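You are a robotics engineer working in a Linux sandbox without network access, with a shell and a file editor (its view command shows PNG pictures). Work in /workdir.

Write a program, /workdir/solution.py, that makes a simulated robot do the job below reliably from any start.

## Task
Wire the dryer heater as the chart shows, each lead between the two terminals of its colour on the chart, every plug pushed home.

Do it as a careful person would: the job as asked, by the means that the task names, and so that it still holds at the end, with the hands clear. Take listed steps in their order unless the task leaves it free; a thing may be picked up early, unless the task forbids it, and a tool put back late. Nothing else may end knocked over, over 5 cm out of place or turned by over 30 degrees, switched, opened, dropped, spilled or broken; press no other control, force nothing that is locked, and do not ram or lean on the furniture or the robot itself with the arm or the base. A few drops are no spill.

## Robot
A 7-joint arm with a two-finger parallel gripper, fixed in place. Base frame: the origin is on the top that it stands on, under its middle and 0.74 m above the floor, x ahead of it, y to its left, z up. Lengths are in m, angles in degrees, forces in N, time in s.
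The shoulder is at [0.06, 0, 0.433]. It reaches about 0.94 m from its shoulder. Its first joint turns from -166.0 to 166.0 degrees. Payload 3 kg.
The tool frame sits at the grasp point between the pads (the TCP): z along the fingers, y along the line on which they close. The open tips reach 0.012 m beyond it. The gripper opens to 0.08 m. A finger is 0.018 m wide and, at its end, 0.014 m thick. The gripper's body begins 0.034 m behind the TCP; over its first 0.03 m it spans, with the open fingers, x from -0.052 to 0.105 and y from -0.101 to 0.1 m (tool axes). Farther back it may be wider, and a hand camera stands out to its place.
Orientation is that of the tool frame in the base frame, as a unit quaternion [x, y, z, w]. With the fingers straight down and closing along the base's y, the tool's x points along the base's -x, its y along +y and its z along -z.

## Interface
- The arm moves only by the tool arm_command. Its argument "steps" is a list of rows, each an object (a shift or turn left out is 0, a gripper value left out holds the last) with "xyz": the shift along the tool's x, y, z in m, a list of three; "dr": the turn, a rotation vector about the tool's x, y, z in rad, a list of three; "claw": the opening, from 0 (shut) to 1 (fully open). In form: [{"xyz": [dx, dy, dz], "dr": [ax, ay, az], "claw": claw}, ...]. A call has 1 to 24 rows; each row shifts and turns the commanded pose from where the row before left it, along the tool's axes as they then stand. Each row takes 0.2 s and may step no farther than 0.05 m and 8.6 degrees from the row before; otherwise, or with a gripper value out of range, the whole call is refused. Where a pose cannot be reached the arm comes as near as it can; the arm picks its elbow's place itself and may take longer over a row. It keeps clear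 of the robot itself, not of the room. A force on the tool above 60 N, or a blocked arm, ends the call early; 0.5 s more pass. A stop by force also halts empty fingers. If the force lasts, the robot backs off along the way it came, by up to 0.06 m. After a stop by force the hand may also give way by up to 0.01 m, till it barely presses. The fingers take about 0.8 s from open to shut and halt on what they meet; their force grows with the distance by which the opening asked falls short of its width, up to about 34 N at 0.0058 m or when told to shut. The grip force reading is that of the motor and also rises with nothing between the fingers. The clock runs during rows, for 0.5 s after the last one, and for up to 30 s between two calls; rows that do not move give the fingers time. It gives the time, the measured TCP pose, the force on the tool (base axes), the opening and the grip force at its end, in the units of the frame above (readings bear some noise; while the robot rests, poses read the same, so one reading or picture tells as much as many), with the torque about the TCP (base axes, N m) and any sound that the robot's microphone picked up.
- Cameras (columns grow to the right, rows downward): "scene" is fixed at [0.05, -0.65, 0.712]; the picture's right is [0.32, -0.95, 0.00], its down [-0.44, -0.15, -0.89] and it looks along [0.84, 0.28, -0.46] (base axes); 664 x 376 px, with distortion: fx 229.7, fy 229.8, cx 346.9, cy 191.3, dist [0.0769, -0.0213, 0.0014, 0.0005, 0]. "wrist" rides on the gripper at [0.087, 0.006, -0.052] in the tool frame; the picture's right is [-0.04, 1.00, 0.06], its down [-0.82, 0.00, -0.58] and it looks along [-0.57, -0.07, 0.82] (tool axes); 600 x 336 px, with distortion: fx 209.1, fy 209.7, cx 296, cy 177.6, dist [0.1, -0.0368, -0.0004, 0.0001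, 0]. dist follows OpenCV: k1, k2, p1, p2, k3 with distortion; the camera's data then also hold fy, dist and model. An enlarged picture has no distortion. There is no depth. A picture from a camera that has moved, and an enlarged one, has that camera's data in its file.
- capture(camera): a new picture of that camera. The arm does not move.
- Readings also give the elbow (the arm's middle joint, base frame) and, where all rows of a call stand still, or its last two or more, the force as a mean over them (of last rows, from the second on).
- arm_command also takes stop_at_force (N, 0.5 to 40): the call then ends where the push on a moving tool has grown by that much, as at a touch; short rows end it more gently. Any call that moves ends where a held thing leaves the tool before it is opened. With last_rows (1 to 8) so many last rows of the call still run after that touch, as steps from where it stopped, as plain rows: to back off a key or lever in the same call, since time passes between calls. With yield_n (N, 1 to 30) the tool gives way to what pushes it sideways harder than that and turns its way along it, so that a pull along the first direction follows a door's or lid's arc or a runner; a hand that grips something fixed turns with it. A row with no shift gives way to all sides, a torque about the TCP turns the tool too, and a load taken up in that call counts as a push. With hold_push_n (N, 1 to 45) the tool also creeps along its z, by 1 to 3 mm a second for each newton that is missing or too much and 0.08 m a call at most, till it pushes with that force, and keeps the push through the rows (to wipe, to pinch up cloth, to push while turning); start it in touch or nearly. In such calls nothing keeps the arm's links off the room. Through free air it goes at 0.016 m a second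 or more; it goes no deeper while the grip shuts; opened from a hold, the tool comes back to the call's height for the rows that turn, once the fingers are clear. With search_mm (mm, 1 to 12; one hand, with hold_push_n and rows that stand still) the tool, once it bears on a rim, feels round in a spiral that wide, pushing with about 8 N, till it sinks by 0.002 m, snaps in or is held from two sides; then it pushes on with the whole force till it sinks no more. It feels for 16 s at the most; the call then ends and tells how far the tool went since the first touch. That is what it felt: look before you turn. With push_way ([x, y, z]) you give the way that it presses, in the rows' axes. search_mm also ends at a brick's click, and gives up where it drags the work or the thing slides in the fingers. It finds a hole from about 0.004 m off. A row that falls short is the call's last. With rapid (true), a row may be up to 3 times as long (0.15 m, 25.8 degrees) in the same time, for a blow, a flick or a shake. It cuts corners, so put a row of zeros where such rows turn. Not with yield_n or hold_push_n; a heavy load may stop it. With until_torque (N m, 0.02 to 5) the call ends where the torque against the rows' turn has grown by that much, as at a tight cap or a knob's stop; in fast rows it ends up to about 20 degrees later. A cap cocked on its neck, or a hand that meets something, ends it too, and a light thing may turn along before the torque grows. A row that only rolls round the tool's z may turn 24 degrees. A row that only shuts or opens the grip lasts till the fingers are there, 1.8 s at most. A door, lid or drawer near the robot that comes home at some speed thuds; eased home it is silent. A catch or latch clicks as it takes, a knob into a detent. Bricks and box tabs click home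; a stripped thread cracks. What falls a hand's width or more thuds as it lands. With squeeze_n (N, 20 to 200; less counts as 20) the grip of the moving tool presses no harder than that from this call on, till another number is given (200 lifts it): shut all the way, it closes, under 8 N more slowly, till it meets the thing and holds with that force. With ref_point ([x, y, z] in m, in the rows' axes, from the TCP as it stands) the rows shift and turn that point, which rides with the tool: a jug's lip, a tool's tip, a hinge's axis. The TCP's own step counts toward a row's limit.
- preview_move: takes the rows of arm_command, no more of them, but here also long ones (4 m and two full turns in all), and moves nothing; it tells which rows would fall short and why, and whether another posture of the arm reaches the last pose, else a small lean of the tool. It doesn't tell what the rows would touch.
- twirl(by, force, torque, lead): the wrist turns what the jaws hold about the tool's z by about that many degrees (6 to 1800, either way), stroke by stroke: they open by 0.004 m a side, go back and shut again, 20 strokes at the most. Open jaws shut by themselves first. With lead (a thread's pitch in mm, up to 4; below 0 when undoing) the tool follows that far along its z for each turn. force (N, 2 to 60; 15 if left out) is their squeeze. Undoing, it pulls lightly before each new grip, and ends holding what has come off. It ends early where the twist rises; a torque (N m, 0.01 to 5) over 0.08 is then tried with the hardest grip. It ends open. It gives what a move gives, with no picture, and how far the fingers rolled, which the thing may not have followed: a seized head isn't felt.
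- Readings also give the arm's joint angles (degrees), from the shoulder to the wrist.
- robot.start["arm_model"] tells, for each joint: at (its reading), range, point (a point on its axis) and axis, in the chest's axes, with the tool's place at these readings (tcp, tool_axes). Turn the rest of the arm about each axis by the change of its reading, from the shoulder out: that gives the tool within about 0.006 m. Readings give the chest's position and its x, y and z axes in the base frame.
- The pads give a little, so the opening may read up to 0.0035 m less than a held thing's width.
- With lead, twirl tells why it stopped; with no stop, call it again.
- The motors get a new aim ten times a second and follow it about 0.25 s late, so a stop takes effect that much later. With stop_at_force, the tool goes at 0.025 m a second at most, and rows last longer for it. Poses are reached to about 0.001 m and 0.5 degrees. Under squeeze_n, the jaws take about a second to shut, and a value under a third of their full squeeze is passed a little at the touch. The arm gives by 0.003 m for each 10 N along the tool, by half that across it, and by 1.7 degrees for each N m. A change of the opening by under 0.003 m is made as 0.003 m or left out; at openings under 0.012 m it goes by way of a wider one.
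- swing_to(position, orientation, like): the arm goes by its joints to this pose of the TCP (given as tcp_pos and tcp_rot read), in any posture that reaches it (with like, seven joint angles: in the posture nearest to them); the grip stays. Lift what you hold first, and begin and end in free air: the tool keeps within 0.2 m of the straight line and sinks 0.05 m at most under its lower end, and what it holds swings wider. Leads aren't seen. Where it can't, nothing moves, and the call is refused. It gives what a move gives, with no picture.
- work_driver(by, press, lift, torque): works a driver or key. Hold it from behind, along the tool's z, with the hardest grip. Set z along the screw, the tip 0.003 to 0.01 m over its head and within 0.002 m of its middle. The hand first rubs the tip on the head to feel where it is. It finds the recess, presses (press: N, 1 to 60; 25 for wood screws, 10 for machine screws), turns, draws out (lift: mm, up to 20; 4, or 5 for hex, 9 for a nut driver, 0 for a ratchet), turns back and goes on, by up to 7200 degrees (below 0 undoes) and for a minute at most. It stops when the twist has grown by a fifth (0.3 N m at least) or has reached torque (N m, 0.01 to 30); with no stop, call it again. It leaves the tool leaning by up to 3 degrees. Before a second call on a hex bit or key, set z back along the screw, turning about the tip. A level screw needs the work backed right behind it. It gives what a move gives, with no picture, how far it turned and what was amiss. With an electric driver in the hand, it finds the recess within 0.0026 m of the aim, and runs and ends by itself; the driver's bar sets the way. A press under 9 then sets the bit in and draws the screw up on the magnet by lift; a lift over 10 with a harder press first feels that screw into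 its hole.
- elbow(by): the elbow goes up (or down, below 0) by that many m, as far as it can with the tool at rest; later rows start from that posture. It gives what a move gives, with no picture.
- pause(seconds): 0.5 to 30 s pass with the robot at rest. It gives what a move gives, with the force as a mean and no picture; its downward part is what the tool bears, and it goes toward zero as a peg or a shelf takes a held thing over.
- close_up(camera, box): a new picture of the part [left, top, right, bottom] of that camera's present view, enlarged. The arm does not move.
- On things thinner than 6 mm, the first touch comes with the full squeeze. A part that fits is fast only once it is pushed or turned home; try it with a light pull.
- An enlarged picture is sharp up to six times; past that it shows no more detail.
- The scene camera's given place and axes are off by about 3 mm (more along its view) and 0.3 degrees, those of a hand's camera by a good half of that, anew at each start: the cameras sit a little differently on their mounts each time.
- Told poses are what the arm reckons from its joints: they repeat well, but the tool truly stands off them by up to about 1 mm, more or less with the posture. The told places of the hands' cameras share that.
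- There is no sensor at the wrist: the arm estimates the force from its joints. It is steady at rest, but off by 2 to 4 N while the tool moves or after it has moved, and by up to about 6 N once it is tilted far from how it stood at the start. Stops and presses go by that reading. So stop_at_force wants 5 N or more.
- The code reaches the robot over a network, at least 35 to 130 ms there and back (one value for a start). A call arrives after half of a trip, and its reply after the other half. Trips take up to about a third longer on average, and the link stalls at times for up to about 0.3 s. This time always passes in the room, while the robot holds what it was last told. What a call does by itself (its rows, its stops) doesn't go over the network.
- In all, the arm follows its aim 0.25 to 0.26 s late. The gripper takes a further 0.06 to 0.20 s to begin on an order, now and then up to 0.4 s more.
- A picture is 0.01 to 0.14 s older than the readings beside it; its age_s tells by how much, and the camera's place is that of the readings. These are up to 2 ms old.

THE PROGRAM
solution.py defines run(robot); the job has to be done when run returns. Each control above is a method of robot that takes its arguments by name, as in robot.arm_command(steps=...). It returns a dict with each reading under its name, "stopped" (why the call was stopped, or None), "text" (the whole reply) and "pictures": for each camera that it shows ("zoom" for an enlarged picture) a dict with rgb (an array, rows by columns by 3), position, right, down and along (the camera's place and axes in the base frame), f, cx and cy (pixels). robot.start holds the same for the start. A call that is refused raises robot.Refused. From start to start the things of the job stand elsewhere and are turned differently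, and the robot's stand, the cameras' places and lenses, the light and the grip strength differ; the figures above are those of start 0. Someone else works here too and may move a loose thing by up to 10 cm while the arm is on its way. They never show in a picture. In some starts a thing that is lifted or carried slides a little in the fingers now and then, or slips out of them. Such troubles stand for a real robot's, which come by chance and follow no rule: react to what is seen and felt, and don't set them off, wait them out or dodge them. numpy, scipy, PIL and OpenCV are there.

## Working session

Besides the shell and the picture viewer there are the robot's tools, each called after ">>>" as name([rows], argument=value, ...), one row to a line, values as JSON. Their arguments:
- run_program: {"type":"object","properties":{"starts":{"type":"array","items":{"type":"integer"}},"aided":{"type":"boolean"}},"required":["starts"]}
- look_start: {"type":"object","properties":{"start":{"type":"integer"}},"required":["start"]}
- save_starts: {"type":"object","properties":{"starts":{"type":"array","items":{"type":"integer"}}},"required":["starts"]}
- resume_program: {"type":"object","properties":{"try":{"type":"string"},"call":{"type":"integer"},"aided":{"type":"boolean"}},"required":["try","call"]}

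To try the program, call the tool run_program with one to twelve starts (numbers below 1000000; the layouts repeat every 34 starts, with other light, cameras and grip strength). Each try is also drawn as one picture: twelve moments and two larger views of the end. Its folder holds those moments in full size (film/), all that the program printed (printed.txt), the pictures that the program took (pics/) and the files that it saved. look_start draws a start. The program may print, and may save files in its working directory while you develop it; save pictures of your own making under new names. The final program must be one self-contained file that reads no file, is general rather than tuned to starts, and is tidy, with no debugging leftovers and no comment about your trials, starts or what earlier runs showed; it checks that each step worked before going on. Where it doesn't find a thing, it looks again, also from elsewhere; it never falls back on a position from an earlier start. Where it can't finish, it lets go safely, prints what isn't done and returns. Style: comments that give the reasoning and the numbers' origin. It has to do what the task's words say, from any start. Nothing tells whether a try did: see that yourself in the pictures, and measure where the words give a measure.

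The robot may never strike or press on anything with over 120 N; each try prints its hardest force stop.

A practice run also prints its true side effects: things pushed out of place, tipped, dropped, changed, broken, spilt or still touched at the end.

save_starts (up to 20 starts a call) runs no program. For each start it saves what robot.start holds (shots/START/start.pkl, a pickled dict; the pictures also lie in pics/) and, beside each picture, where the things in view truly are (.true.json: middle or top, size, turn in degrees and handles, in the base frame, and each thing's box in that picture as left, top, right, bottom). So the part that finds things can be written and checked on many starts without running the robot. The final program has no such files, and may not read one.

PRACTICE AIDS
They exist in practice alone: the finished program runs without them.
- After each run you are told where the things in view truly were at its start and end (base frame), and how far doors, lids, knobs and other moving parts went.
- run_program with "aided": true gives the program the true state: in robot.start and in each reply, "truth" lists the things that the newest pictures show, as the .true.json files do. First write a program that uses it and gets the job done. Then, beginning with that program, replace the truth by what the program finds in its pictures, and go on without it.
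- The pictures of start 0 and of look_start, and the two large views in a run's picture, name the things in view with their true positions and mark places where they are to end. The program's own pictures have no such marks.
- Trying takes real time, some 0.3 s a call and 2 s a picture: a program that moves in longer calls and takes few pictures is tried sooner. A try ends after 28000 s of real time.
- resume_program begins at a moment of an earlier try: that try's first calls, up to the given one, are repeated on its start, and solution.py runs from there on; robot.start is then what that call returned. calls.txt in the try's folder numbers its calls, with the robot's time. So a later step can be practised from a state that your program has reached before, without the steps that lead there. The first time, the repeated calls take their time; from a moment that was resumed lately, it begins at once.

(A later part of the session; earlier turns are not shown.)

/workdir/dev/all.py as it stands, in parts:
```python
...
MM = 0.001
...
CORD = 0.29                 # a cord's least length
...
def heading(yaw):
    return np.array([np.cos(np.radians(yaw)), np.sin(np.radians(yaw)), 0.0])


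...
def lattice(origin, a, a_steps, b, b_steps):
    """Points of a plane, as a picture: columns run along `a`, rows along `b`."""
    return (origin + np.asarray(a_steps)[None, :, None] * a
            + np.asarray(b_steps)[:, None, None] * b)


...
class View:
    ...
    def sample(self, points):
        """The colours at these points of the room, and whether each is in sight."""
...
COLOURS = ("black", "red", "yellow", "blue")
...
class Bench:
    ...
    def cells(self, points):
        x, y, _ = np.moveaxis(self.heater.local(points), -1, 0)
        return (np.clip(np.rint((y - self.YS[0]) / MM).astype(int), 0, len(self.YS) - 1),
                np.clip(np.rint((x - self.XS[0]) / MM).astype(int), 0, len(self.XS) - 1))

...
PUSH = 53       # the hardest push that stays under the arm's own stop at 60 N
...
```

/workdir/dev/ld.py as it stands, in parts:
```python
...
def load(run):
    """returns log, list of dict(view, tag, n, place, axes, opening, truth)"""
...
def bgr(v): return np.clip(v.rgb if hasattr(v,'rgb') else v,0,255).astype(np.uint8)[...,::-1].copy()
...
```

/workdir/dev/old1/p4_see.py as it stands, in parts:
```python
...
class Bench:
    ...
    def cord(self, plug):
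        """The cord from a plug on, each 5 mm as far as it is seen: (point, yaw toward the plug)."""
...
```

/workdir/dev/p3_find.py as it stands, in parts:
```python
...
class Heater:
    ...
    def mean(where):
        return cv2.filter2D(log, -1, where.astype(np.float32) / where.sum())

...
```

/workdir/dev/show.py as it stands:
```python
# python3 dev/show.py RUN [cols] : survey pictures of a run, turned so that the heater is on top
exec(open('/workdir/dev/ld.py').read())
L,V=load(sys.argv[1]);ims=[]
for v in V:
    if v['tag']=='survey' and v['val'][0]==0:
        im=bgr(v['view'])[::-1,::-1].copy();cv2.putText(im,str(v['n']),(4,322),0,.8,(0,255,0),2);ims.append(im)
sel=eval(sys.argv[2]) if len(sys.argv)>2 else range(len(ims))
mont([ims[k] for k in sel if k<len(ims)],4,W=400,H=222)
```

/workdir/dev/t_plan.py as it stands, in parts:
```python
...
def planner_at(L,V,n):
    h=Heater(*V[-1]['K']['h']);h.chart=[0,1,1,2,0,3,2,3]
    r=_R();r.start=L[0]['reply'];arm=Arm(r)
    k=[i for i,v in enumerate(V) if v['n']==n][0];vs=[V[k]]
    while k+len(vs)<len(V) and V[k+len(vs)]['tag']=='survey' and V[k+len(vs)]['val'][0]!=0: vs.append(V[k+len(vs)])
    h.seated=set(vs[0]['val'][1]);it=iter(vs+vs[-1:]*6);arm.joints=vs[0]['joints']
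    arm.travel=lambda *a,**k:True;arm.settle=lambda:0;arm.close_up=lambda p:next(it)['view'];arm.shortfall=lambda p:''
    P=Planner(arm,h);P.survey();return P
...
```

>>> run_program(starts=[126,130,134,116,106,118,133,111,121,135,108,119])

```text
start 126: the program ran to its end; ended at 861 s after 592 calls; force stops 0; side effects: none; picture: runs/030_start126/film.png
truly, at the start (base frame, m): yellow lead middle [0.537, 0.538, -0.005]; yellow plug middle [0.597, 0.456, -0.001], turned -159.0 degrees; yellow plug middle [0.545, 0.436, -0.001], turned -159.0 degrees; black lead middle [0.382, 0.453, -0.005]; black plug middle [0.417, 0.357, -0.001], turned -176.0 degrees; black plug middle [0.361, 0.353, -0.001], turned -176.0 degrees; red lead middle [0.198, 0.383, -0.005]; red plug middle [0.289, 0.337, -0.001], turned -133.0 degrees; red plug middle [0.251, 0.296, -0.001], turned -133.0 degrees; blue lead middle [0.132, 0.271, -0.005]; blue plug middle [0.22, 0.219, -0.001], turned -137.0 degrees; blue plug middle [0.179, 0.18, -0.001], turned -137.0 degrees; wiring chart middle [0.614, 0.102, 0.136], turned -136.0 degrees
truly, at the end (base frame, m): yellow lead middle [0.316, 0.318, 0.032]; yellow plug middle [0.307, 0.224, 0.035], turned -147.0 degrees; yellow plug middle [0.417, 0.298, 0.035], turned -145.0 degrees; black lead middle [0.397, 0.39, 0.015]; black plug middle [0.515, 0.364, 0.035], turned -145.0 degrees; black plug middle [0.377, 0.27, 0.035], turned -146.0 degrees; red lead middle [0.417, 0.406, 0.02]; red plug middle [0.446, 0.318, 0.035], turned -147.0 degrees; red plug middle [0.487, 0.344, 0.036], turned -146.0 degrees; blue lead middle [0.306, 0.283, 0.028]; blue plug middle [0.348, 0.252, 0.036], turned -146.0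 degrees; blue plug middle [0.279, 0.204, 0.036], turned -146.0 degrees; wiring chart middle [0.614, 0.102, 0.136], turned -136.0 degrees
All eight plugs are home.
rounds 11
real 872 cpu 54

start 130: the program ran to its end; ended at 1187 s after 838 calls; force stops 0; side effects: none; picture: runs/030_start130/film.png
truly, at the start (base frame, m): yellow lead middle [0.53, 0.599, -0.002]; yellow plug middle [0.592, 0.518, 0.002], turned -158.0 degrees; yellow plug middle [0.54, 0.497, 0.002], turned -158.0 degrees; black lead middle [0.342, 0.454, -0.002]; black plug middle [0.439, 0.416, 0.002], turned -127.0 degrees; black plug middle [0.403, 0.374, 0.002], turned -124.0 degrees; red lead middle [0.255, 0.46, 0.0]; red plug middle [0.356, 0.423, 0.002], turned -122.0 degrees; red plug middle [0.31, 0.379, 0.002], turned -126.0 degrees; blue lead middle [0.143, 0.266, -0.002]; blue plug middle [0.242, 0.237, 0.002], turned -122.0 degrees; blue plug middle [0.212, 0.19, 0.002], turned -122.0 degrees
truly, at the end (base frame, m): yellow lead middle [0.338, 0.367, 0.027]; yellow plug middle [0.336, 0.264, 0.04], turned -142.0 degrees; yellow plug middle [0.442, 0.35, 0.04], turned -140.0 degrees; black lead middle [0.415, 0.44, 0.018]; black plug middle [0.536, 0.426, 0.04], turned -141.0 degrees; black plug middle [0.402, 0.318, 0.04], turned -142.0 degrees; red lead middle [0.429, 0.463, 0.021]; red plug middle [0.509, 0.404, 0.04], turned -141.0 degrees; red plug middle [0.469, 0.372, 0.04], turned -141.0 degrees; blue lead middle [0.293, 0.341, 0.029]; blue plug middle [0.375, 0.296, 0.04], turned 39.0 degrees; blue plug middle [0.308, 0.242, 0.04], turned 39.0 degrees; wiring chart middle [0.534, 0.094, 0.126], turned -130.0 degrees
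All eight plugs are home.
rounds 18
real 1113 cpu 68

start 134: the program ran to its end; ended at 1117 s after 802 calls; force stops 0; side effects: none; picture: runs/030_start134/film.png
truly, at the start (base frame, m): yellow lead middle [0.402, 0.526, -0.006]; yellow plug middle [0.503, 0.533, -0.002], turned -102.0 degrees; yellow plug middle [0.491, 0.478, -0.002], turned -102.0 degrees; black lead middle [0.357, 0.535, -0.004]; black plug middle [0.409, 0.447, -0.002], turned -162.0 degrees; black plug middle [0.36, 0.436, -0.002], turned -161.0 degrees; red lead middle [0.262, 0.366, -0.006]; red plug middle [0.364, 0.356, -0.002], turned -112.0 degrees; red plug middle [0.343, 0.304, -0.002], turned -112.0 degrees; blue lead middle [0.165, 0.245, -0.006]; blue plug middle [0.266, 0.26, -0.002], turned -97.0 degrees; blue plug middle [0.259, 0.205, -0.002], turned -97.0 degrees; wiring chart middle [0.743, 0.257, 0.126], turned -122.0 degrees
truly, at the end (base frame, m): yellow lead middle [0.339, 0.376, 0.025]; yellow plug middle [0.362, 0.265, 0.035], turned -129.0 degrees; yellow plug middle [0.445, 0.369, 0.035], turned 52.0 degrees; black lead middle [0.427, 0.424, 0.022]; black plug middle [0.518, 0.461, 0.035], turned -128.0 degrees; black plug middle [0.414, 0.331, 0.034], turned -129.0 degrees; red lead middle [0.411, 0.469, 0.015]; red plug middle [0.466, 0.396, 0.034], turned -129.0 degrees; red plug middle [0.496, 0.434, 0.034], turned -128.0 degrees; blue lead middle [0.293, 0.331, 0.015]; blue plug middle [0.393, 0.304, 0.034], turned -128.0 degrees; blue plug middle [0.341, 0.238, 0.034], turned -128.0 degrees
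All eight plugs are home.
rounds 14
real 1081 cpu 77

start 116: the program ran to its end; ended at 1056 s after 741 calls; force stops 0; side effects: none; picture: runs/030_start116/film.png
truly, at the start (base frame, m): yellow lead middle [0.668, 0.193, -0.001]; yellow plug middle [0.707, 0.098, 0.002], turned -173.0 degrees; yellow plug middle [0.651, 0.091, 0.002], turned -173.0 degrees; black lead middle [0.61, 0.049, -0.001]; black plug middle [0.664, -0.039, 0.002], turned -164.0 degrees; black plug middle [0.61, -0.055, 0.002], turned -164.0 degrees; red lead middle [0.442, 0.039, 0.0]; red plug middle [0.513, -0.036, 0.002], turned -152.0 degrees; red plug middle [0.464, -0.06, 0.002], turned -154.0 degrees; blue lead middle [0.367, 0.062, 0.0]; blue plug middle [0.367, -0.036, 0.002], turned 160.0 degrees; blue plug middle [0.313, -0.03, 0.002], turned 165.0 degrees
truly, at the end (base frame, m): yellow lead middle [0.47, 0.019, 0.029]; yellow plug middle [0.546, -0.071, 0.042], turned -178.0 degrees; yellow plug middle [0.405, -0.078, 0.042], turned -177.0 degrees; black lead middle [0.473, -0.042, 0.038]; black plug middle [0.583, -0.009, 0.005], turned -79.0 degrees; black plug middle [0.527, -0.017, 0.007], turned -50.0 degrees; red lead middle [0.577, -0.018, 0.027]; red plug middle [0.634, -0.067, 0.042], turned -177.0 degrees; red plug middle [0.582, -0.069, 0.042], turned 3.0 degrees; blue lead middle [0.42, 0.017, 0.025]; blue plug middle [0.457, -0.075, 0.041], turned -178.0 degrees; blue plug middle [0.369, -0.079, 0.042], turned -177.0 degrees; wiring chart middle [0.42, -0.35, 0.134], turned 165.0 degrees
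Terminals [1, 5] are not wired: no lead was found that the hand can take
rounds 13
real 1097 cpu 84

start 106: the program ran to its end; ended at 843 s after 537 calls; force stops 0; side effects: none; picture: runs/030_start106/film.png
truly, at the start (base frame, m): yellow lead middle [0.39, -0.014, 0.0]; yellow plug middle [0.335, 0.072, 0.003], turned 17.0 degrees; yellow plug middle [0.389, 0.088, 0.003], turned 17.0 degrees; black lead middle [0.47, -0.01, 0.0]; black plug middle [0.468, 0.092, 0.003], turned -14.0 degrees; black plug middle [0.521, 0.079, 0.003], turned -18.0 degrees; red lead middle [0.551, 0.022, 0.0]; red plug middle [0.567, 0.123, 0.003], turned -25.0 degrees; red plug middle [0.618, 0.099, 0.003], turned -25.0 degrees; blue lead middle [0.768, -0.031, 0.0]; blue plug middle [0.699, 0.045, 0.003], turned 26.0 degrees; blue plug middle [0.749, 0.07, 0.003], turned 26.0 degrees
truly, at the end (base frame, m): yellow lead middle [0.581, 0.086, 0.026]; yellow plug middle [0.635, 0.171, 0.041], turned 7.0 degrees; yellow plug middle [0.502, 0.154, 0.041], turned 8.0 degrees; black lead middle [0.481, 0.064, 0.029]; black plug middle [0.384, 0.139, 0.041], turned 8.0 degrees; black plug middle [0.552, 0.16, 0.041], turned 7.0 degrees; red lead middle [0.455, 0.052, 0.021]; red plug middle [0.418, 0.144, 0.041], turned 7.0 degrees; red plug middle [0.468, 0.15, 0.041], turned 7.0 degrees; blue lead middle [0.639, 0.076, 0.021]; blue plug middle [0.586, 0.165, 0.041], turned 7.0 degrees; blue plug middle [0.669, 0.176, 0.041], turned 7.0 degrees; wiring chart middle [0.452, 0.42, 0.14], turned 14.0 degrees
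All eight plugs are home.
rounds 11
real 855 cpu 61

start 118: the program ran to its end; ended at 807 s after 518 calls; force stops 0; side effects: none; picture: runs/030_start118/film.png
truly, at the start (base frame, m): yellow lead middle [0.244, 0.228, -0.003]; yellow plug middle [0.16, 0.286, 0.0], turned 39.0 degrees; yellow plug middle [0.203, 0.322, 0.0], turned 39.0 degrees; black lead middle [0.338, 0.294, -0.003]; black plug middle [0.253, 0.351, 0.0], turned 40.0 degrees; black plug middle [0.296, 0.387, 0.0], turned 40.0 degrees; red lead middle [0.445, 0.386, -0.003]; red plug middle [0.376, 0.461, 0.0], turned 27.0 degrees; red plug middle [0.426, 0.486, 0.0], turned 27.0 degrees; blue lead middle [0.556, 0.521, -0.003]; blue plug middle [0.455, 0.541, 0.0], turned 63.0 degrees; blue plug middle [0.481, 0.591, 0.0], turned 63.0 degrees
truly, at the end (base frame, m): yellow lead middle [0.386, 0.414, 0.023]; yellow plug middle [0.272, 0.425, 0.038], turned 49.0 degrees; yellow plug middle [0.362, 0.528, 0.039], turned 48.0 degrees; black lead middle [0.316, 0.341, 0.018]; black plug middle [0.193, 0.333, 0.038], turned 49.0 degrees; black plug middle [0.305, 0.463, 0.038], turned 48.0 degrees; red lead middle [0.303, 0.315, 0.018]; red plug middle [0.216, 0.36, 0.038], turned 49.0 degrees; red plug middle [0.249, 0.399, 0.038], turned 49.0 degrees; blue lead middle [0.428, 0.458, 0.018]; blue plug middle [0.329, 0.49, 0.038], turned 49.0 degrees; blue plug middle [0.385, 0.554, 0.038], turned 49.0 degrees; wiring chart middle [0.068, 0.572, 0.127], turned 60.0 degrees
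All eight plugs are home.
rounds 11
real 825 cpu 73

start 133: the program ran to its end; ended at 1266 s after 836 calls; force stops 0; side effects: none; picture: runs/030_start133/film.png
truly, at the start (base frame, m): yellow lead middle [0.075, 0.254, -0.004]; yellow plug middle [0.028, 0.344, -0.001], turned 11.0 degrees; yellow plug middle [0.083, 0.355, -0.001], turned 11.0 degrees; black lead middle [0.392, 0.357, -0.003]; black plug middle [0.29, 0.364, -0.001], turned 70.0 degrees; black plug middle [0.31, 0.415, 0.0], turned 71.0 degrees; red lead middle [0.416, 0.396, -0.003]; red plug middle [0.379, 0.485, -0.001], turned 1.0 degrees; red plug middle [0.436, 0.501, -0.001], turned 3.0 degrees; blue lead middle [0.521, 0.515, -0.004]; blue plug middle [0.458, 0.595, -0.001], turned 22.0 degrees; blue plug middle [0.51, 0.616, -0.001], turned 22.0 degrees
truly, at the end (base frame, m): yellow lead middle [0.39, 0.439, 0.023]; yellow plug middle [0.392, 0.541, 0.036], turned 38.0 degrees; yellow plug middle [0.288, 0.459, 0.036], turned 39.0 degrees; black lead middle [0.316, 0.371, 0.014]; black plug middle [0.197, 0.386, 0.036], turned 39.0 degrees; black plug middle [0.327, 0.489, 0.036], turned 38.0 degrees; red lead middle [0.304, 0.35, 0.019]; red plug middle [0.223, 0.407, 0.036], turned 38.0 degrees; red plug middle [0.262, 0.438, 0.036], turned 39.0 degrees; blue lead middle [0.444, 0.461, 0.017]; blue plug middle [0.353, 0.51, 0.036], turned 38.0 degrees; blue plug middle [0.419, 0.562, 0.036], turned 38.0 degrees; wiring chart middle [0.214, 0.753, 0.117], turned 31.0 degrees
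All eight plugs are home.
rounds 19
real 1220 cpu 105

start 111: the program ran to its end; ended at 773 s after 537 calls; force stops 0; side effects: none; picture: runs/030_start111/film.png
truly, at the start (base frame, m): yellow lead middle [0.206, -0.025, -0.002]; yellow plug middle [0.167, 0.067, 0.0], turned 7.0 degrees; yellow plug middle [0.216, 0.076, 0.001], turned 8.0 degrees; black lead middle [0.235, -0.014, -0.002]; black plug middle [0.277, 0.085, 0.0], turned -36.0 degrees; black plug middle [0.318, 0.039, 0.0], turned -40.0 degrees; red lead middle [0.54, -0.037, -0.001]; red plug middle [0.495, 0.054, 0.0], turned 6.0 degrees; red plug middle [0.55, 0.06, 0.0], turned 6.0 degrees; blue lead middle [0.537, -0.114, -0.003]; blue plug middle [0.508, -0.016, 0.0], turned 1.0 degrees; blue plug middle [0.564, -0.015, 0.0], turned 1.0 degrees
truly, at the end (base frame, m): yellow lead middle [0.468, 0.049, 0.026]; yellow plug middle [0.413, 0.126, 0.038], turned 178.0 degrees; yellow plug middle [0.55, 0.128, 0.038], turned 1.0 degrees; black lead middle [0.377, 0.037, 0.017]; black plug middle [0.292, 0.124, 0.038], turned 1.0 degrees; black plug middle [0.464, 0.125, 0.038], turned 0.0 degrees; red lead middle [0.384, 0.04, 0.021]; red plug middle [0.328, 0.125, 0.038], turned 1.0 degrees; red plug middle [0.378, 0.125, 0.038], turned 2.0 degrees; blue lead middle [0.538, 0.033, 0.016]; blue plug middle [0.499, 0.126, 0.038], turned 0.0 degrees; blue plug middle [0.585, 0.128, 0.038], turned 1.0 degrees; wiring chart middle [0.359, 0.399, 0.125], turned 18.0 degrees
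All eight plugs are home.
rounds 10
real 813 cpu 59

start 121: the program ran to its end; ended at 833 s after 571 calls; force stops 0; side effects: none; picture: runs/030_start121/film.png
truly, at the start (base frame, m): yellow lead middle [0.111, -0.247, 0.002]; yellow plug middle [0.166, -0.161, 0.005], turned -49.0 degrees; yellow plug middle [0.203, -0.204, 0.005], turned -49.0 degrees; black lead middle [0.221, -0.402, 0.004]; black plug middle [0.287, -0.325, 0.005], turned -57.0 degrees; black plug middle [0.32, -0.372, 0.006], turned -60.0 degrees; red lead middle [0.3, -0.378, 0.002]; red plug middle [0.374, -0.308, 0.005], turned -62.0 degrees; red plug middle [0.4, -0.357, 0.005], turned -63.0 degrees; blue lead middle [0.55, -0.47, 0.002]; blue plug middle [0.541, -0.369, 0.005], turned -11.0 degrees; blue plug middle [0.596, -0.379, 0.005], turned -11.0 degrees
truly, at the end (base frame, m): yellow lead middle [0.381, -0.344, 0.029]; yellow plug middle [0.481, -0.322, 0.042], turned -39.0 degrees; yellow plug middle [0.376, -0.24, 0.042], turned -38.0 degrees; black lead middle [0.295, -0.289, 0.024]; black plug middle [0.283, -0.168, 0.043], turned -38.0 degrees; black plug middle [0.415, -0.27, 0.042], turned -38.0 degrees; red lead middle [0.27, -0.279, 0.024]; red plug middle [0.31, -0.189, 0.042], turned -38.0 degrees; red plug middle [0.348, -0.22, 0.042], turned -38.0 degrees; blue lead middle [0.415, -0.393, 0.022]; blue plug middle [0.441, -0.293, 0.042], turned -38.0 degrees; blue plug middle [0.507, -0.344, 0.042], turned -38.0 degrees; wiring chart middle [0.623, -0.132, 0.137], turned -52.0 degrees
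All eight plugs are home.
rounds 11
real 842 cpu 67

start 135: the program ran to its end; ended at 941 s after 616 calls; force stops 0; side effects: none; picture: runs/030_start135/film.png
truly, at the start (base frame, m): yellow lead middle [0.175, -0.253, -0.007]; yellow plug middle [0.185, -0.151, -0.004], turned -21.0 degrees; yellow plug middle [0.237, -0.172, -0.004], turned -21.0 degrees; black lead middle [0.337, -0.241, -0.007]; black plug middle [0.302, -0.144, -0.004], turned 4.0 degrees; black plug middle [0.358, -0.14, -0.004], turned 4.0 degrees; red lead middle [0.479, -0.255, -0.005]; red plug middle [0.482, -0.155, -0.004], turned -17.0 degrees; red plug middle [0.535, -0.171, -0.004], turned -17.0 degrees; blue lead middle [0.426, -0.332, -0.007]; blue plug middle [0.458, -0.234, -0.004], turned -34.0 degrees; blue plug middle [0.504, -0.265, -0.004], turned -34.0 degrees; wiring chart middle [0.599, 0.128, 0.127], turned -6.0 degrees
truly, at the end (base frame, m): yellow lead middle [0.444, -0.204, 0.023]; yellow plug middle [0.527, -0.144, 0.034], turned -15.0 degrees; yellow plug middle [0.395, -0.11, 0.034], turned -14.0 degrees; black lead middle [0.339, -0.187, 0.013]; black plug middle [0.278, -0.08, 0.034], turned -14.0 degrees; black plug middle [0.443, -0.124, 0.034], turned -15.0 degrees; red lead middle [0.321, -0.181, 0.019]; red plug middle [0.36, -0.102, 0.034], turned -15.0 degrees; red plug middle [0.312, -0.089, 0.034], turned -14.0 degrees; blue lead middle [0.498, -0.235, 0.014]; blue plug middle [0.478, -0.132, 0.034], turned -14.0 degrees; blue plug middle [0.561, -0.153, 0.034], turned -14.0 degrees; wiring chart middle [0.599, 0.128, 0.127], turned -6.0 degrees
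All eight plugs are home.
rounds 13
real 851 cpu 65

start 108: the program ran to its end; ended at 645 s after 452 calls; force stops 0; side effects: none; picture: runs/030_start108/film.png
truly, at the start (base frame, m): yellow lead middle [0.222, -0.1, -0.002]; yellow plug middle [0.217, 0.002, 0.001], turned -13.0 degrees; yellow plug middle [0.271, -0.011, 0.001], turned -13.0 degrees; black lead middle [0.422, -0.011, -0.002]; black plug middle [0.339, 0.048, 0.001], turned 39.0 degrees; black plug middle [0.383, 0.083, 0.001], turned 38.0 degrees; red lead middle [0.484, -0.059, -0.001]; red plug middle [0.475, 0.042, 0.001], turned -8.0 degrees; red plug middle [0.53, 0.032, 0.001], turned -13.0 degrees; blue lead middle [0.666, -0.015, -0.002]; blue plug middle [0.648, 0.085, 0.001], turned -6.0 degrees; blue plug middle [0.704, 0.08, 0.001], turned -6.0 degrees; wiring chart middle [0.329, 0.354, 0.131], turned 12.0 degrees
truly, at the end (base frame, m): yellow lead middle [0.518, 0.065, 0.026]; yellow plug middle [0.566, 0.156, 0.039], turned 12.0 degrees; yellow plug middle [0.434, 0.127, 0.039], turned 13.0 degrees; black lead middle [0.414, 0.115, 0.082]; black plug middle [0.317, 0.1, 0.039], turned 13.0 degrees; black plug middle [0.483, 0.138, 0.039], turned 13.0 degrees; red lead middle [0.395, 0.02, 0.019]; red plug middle [0.35, 0.109, 0.039], turned 12.0 degrees; red plug middle [0.4, 0.119, 0.039], turned 13.0 degrees; blue lead middle [0.578, 0.061, 0.019]; blue plug middle [0.517, 0.145, 0.039], turned 12.0 degrees; blue plug middle [0.6, 0.163, 0.039], turned 12.0 degrees; wiring chart middle [0.329, 0.354, 0.131], turned 12.0 degrees
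All eight plugs are home.
rounds 8
real 723 cpu 46

start 119: the program ran to its end; ended at 895 s after 577 calls; force stops 0; side effects: none; picture: runs/030_start119/film.png
truly, at the start (base frame, m): yellow lead middle [0.201, 0.18, 0.0]; yellow plug middle [0.117, 0.238, 0.003], turned 40.0 degrees; yellow plug middle [0.159, 0.274, 0.003], turned 40.0 degrees; black lead middle [0.409, 0.244, 0.0]; black plug middle [0.312, 0.279, 0.003], turned 54.0 degrees; black plug middle [0.345, 0.324, 0.003], turned 54.0 degrees; red lead middle [0.494, 0.36, 0.0]; red plug middle [0.393, 0.381, 0.003], turned 62.0 degrees; red plug middle [0.419, 0.43, 0.003], turned 62.0 degrees; blue lead middle [0.519, 0.591, 0.0]; blue plug middle [0.427, 0.635, 0.003], turned 49.0 degrees; blue plug middle [0.464, 0.677, 0.003], turned 49.0 degrees; wiring chart middle [0.146, 0.659, 0.127], turned 45.0 degrees
truly, at the end (base frame, m): yellow lead middle [0.379, 0.418, 0.024]; yellow plug middle [0.362, 0.517, 0.041], turned 49.0 degrees; yellow plug middle [0.275, 0.413, 0.041], turned 51.0 degrees; black lead middle [0.318, 0.33, 0.021]; black plug middle [0.197, 0.321, 0.041], turned 50.0 degrees; black plug middle [0.307, 0.452, 0.041], turned 50.0 degrees; red lead middle [0.303, 0.308, 0.024]; red plug middle [0.252, 0.386, 0.041], turned 50.0 degrees; red plug middle [0.219, 0.348, 0.041], turned 51.0 degrees; blue lead middle [0.43, 0.449, 0.02]; blue plug middle [0.329, 0.479, 0.041], turned 50.0 degrees; blue plug middle [0.385, 0.544, 0.04], turned 50.0 degrees; wiring chart middle [0.146, 0.659, 0.127], turned 45.0 degrees
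All eight plugs are home.
rounds 13
real 879 cpu 64
```

```bash
cd /workdir; cat > dev/ty <<'EOF'
#!/bin/bash
# only the rounds in which something was amiss
/workdir/dev/tx "$@" | sed -E 's/ ENTER ([1-8]) \[[^]]*\] SEARCH \[[^]]*\] it sank and PUSH/ E\1 srch/; s/ CORD [-0-9. ]*/ C /; s/ [a-z]{3}[1-8]\/[0-9]+v?//g' | grep -E '^==|FAILED|HELD|SNAG|EARLY|set\(\)|!|SEARCH|GUESS|pop|PRESS' | cut -c1-220
EOF
chmod +x dev/ty; dev/ty runs/030_*
```

```text
== 030_start106
 @419 black [-42 -172] d127 c-1.16 C T-1.3 -6.9 G2.3 LAY [111 -142] -68 !455 thud S |
== 030_start108
 @134 red [-3 -106] s-10 c1.17 cl0.90 z4.3 y-16 p-0.6 0.63 B 0 0 0.5 T-0.8 -5.2 G10.0 ENTER 2 [0.1 9.6 -0.9] PUSH 14.7 9N snap SNAG 0 SNAG 0.1 S |
== 030_start111
== 030_start116
 @257 red [64 -177] s10 l-4 c-2.23 z6.8 y-118 p-3.2 0.78 T-1.4 -8.3 G10.9 SHORT HELD BACK None LAY [88 -199] -103 S |
 @342 red [66 -173] l-4 c-1.52 FAILED S |
== 030_start118
== 030_start119
 @268 yellow [-214 -100] d87 s20 c3.25 C FAILED S |
== 030_start121
== 030_start126
 @198 red [104 -93] s20 l-4 c-2.53 z3.3 y-56 p0.2 0.70 B 10 10 0.0 T-1.2 -4.5 G10.1 ENTER 2 [-0.5 3 0.6] PUSH 19.0 10N set() PUSH 2.4 22N snap PRESS 0.0062 S |
 @426 blue [106 -162] c0.59 z3.5 y-52 p1.0 0.65 B 0 0 2.5 FAILED S |
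== 030_start130
 @351 blue [205 -54] s-10 l-12 c2.11 z5.8 y19 p0.5 0.56 FAILED S |
== 030_start133
 @133 yellow [-279 -35] d77 s-20 l-35 c2.30 C FAILED S |
 @242 red [60 -70] s30 l10 c3.21 z2.7 y-52 p0.9 0.64 FAILED S |
 @254 red [33 -91] d37 s20 c4.47 cl0.61 C B 20 0 0.15 T3.9 0.3 T3.5 -0.1 G0.0 FAILED S |
== 030_start134
 @342 black [146 -124] s-20 l-4 c-2.10 cl0.03 z8.6 y-93 p-16.8 0.79 B -30 -4 0.5 T-1.1 -10.5 G10.6 SHORT SHORT HELD BACK None LAY [178 -150] -82 S |
 @410 black [150 -139] l-4 c-2.27 z8 y-102 p-12.4 0.81 B -20 0 0.0 T-0.9 -9.5 G10.6 SHORT SHORT SHORT HELD BACK None LAY [178 -170] -93 S |
 @511 black [136 -149] s-10 l-4 c-2.04 cl0.27 z7.9 y-106 p-12.8 0.80 B -20 0 0.0 T-1.2 -9.8 G10.6 SHORT SHORT SHORT SHORT HELD BACK None LAY [163 -189] -104 SHORT S |
== 030_start135
 @306 blue [51 -161] d47 c3.01 cl0.03 C T1.9 0.3 T-1 -2.6 G1.0 FAILED S |
```

```bash
cd /workdir; dev/tx runs/030_start116 | sed -E 's/ ENTER ([1-8]) \[[^]]*\] SEARCH \[[^]]*\] it sank and PUSH/ E\1 srch/; s/ CORD [-0-9. ]*/ C /' | cut -c1-200; python3 dev/show.py 030_start116 "range(16)"
```

```text
== 030_start116
 @94 black [-136 -72] d37 c1.19 C T-1.4 -3.0 G2.4 LAY [-250 -115] 0 S | red2/17
 @163 red [29 -69] d67 l12 c-1.42 C B 0 12 0.0 T-1 -6.6 G2.7 LAY [-38 -178] -80 S |
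 @223 red [2 -147] d37 s180 c-1.61 C B 180 0 0.0 T9.4 -8.2 G2.7 LAY [46 -199] 82 S |
 @257 red [64 -177] s10 l-4 c-2.23 z6.8 y-118 p-3.2 0.78 T-1.4 -8.3 G10.9 SHORT HELD BACK None LAY [88 -199] -103 S |
 @342 red [66 -173] l-4 c-1.52 FAILED S |
 @358 red [18 -147] d57 s180 c-1.27 cl0.10 C B 180 0 0.03 T-1.6 -11.2 G2.7 LAY [-38 -196] 84 S | red3/15 blu8/28v
 @534 blue [-33 -105] d107 c-1.44 C T21.7 -7.9 G2.7 LAY [128 -154] 169 S | blu6/36 yel7/29 yel4/18
 CHECK snap g2:3.7 0.69 . . . . . S S S S END None 13 |
```

View /tmp/m.png

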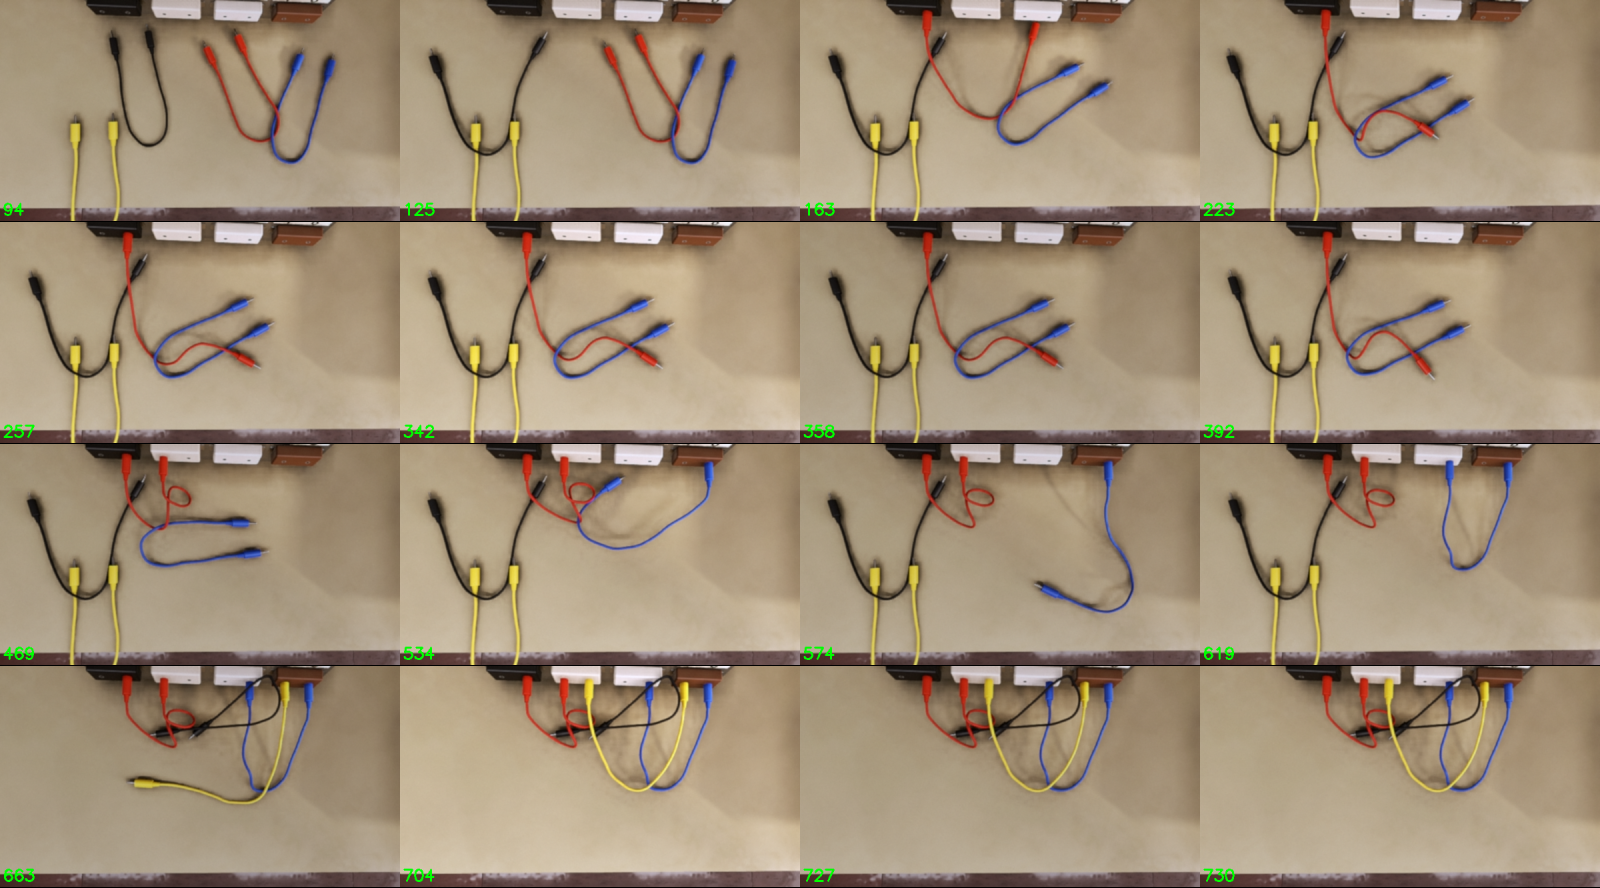

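```bash
cd /workdir; cat > /tmp/s.py <<'EOF'
__name__='x';exec(open('/workdir/dev/t_plan.py').read())
ims=[]
for run,ns in (('030_start116',(0,1,3,11)),('029_start32',(0,)),('030_start111',(0,)),('030_start135',(0,)),('030_start121',(0,)),('030_start130',(0,)),('030_start133',(0,)),('029_start22',(0,)),('025_start7',(0,))):
    L,V=load(run);S=[v for v in V if v['tag']=='survey' and v['val'][0]==0]
    for n in ns:
        P=planner_at(L,V,S[n]['n']);b=P.bench;done=[]
        for p in P.plugs:
            if not p.cord: continue
            pts=np.array([q+heading(y)*k*MM for q,y in p.cord[:32] for k in (4,3,2,1,0)]);sh=b.shares[b.cells(pts)];ld=b.leads[b.cells(pts)]
            for c in range(4):
                if c==p.colour: continue
                lab,m=ndimage.label(ld[:,c])
                for k in range(1,m+1):
                    i=np.flatnonzero(lab==k);mid=pts[i].mean(0);st=np.arange(-12,12,.25)*MM
                    im=bgr(S[n]['view'].sample(lattice(mid,P.heater.right,st,-P.heater.inward,st))[0])
                    im=cv2.copyMakeBorder(im,26,0,0,2,0,value=(255,)*3)
                    cv2.putText(im,f'{COLOURS[p.colour][:3]} {sh[i,p.colour].min():.1f} {sh[i,p.colour].mean():.1f}',(1,10),0,.38,(0,0,0),1);cv2.putText(im,f'{COLOURS[c][:3]} {sh[i,c].max():.1f} n{len(i)}',(1,22),0,.38,(0,0,0),1);ims.append(im)
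ims+=[ims[0]*0]*(-len(ims)%14);cv2.imwrite('/tmp/m.png',np.vstack([np.hstack(ims[k:k+14]) for k in range(0,len(ims),14)]))
EOF
python3 /tmp/s.py
```

```text
(no output)
```

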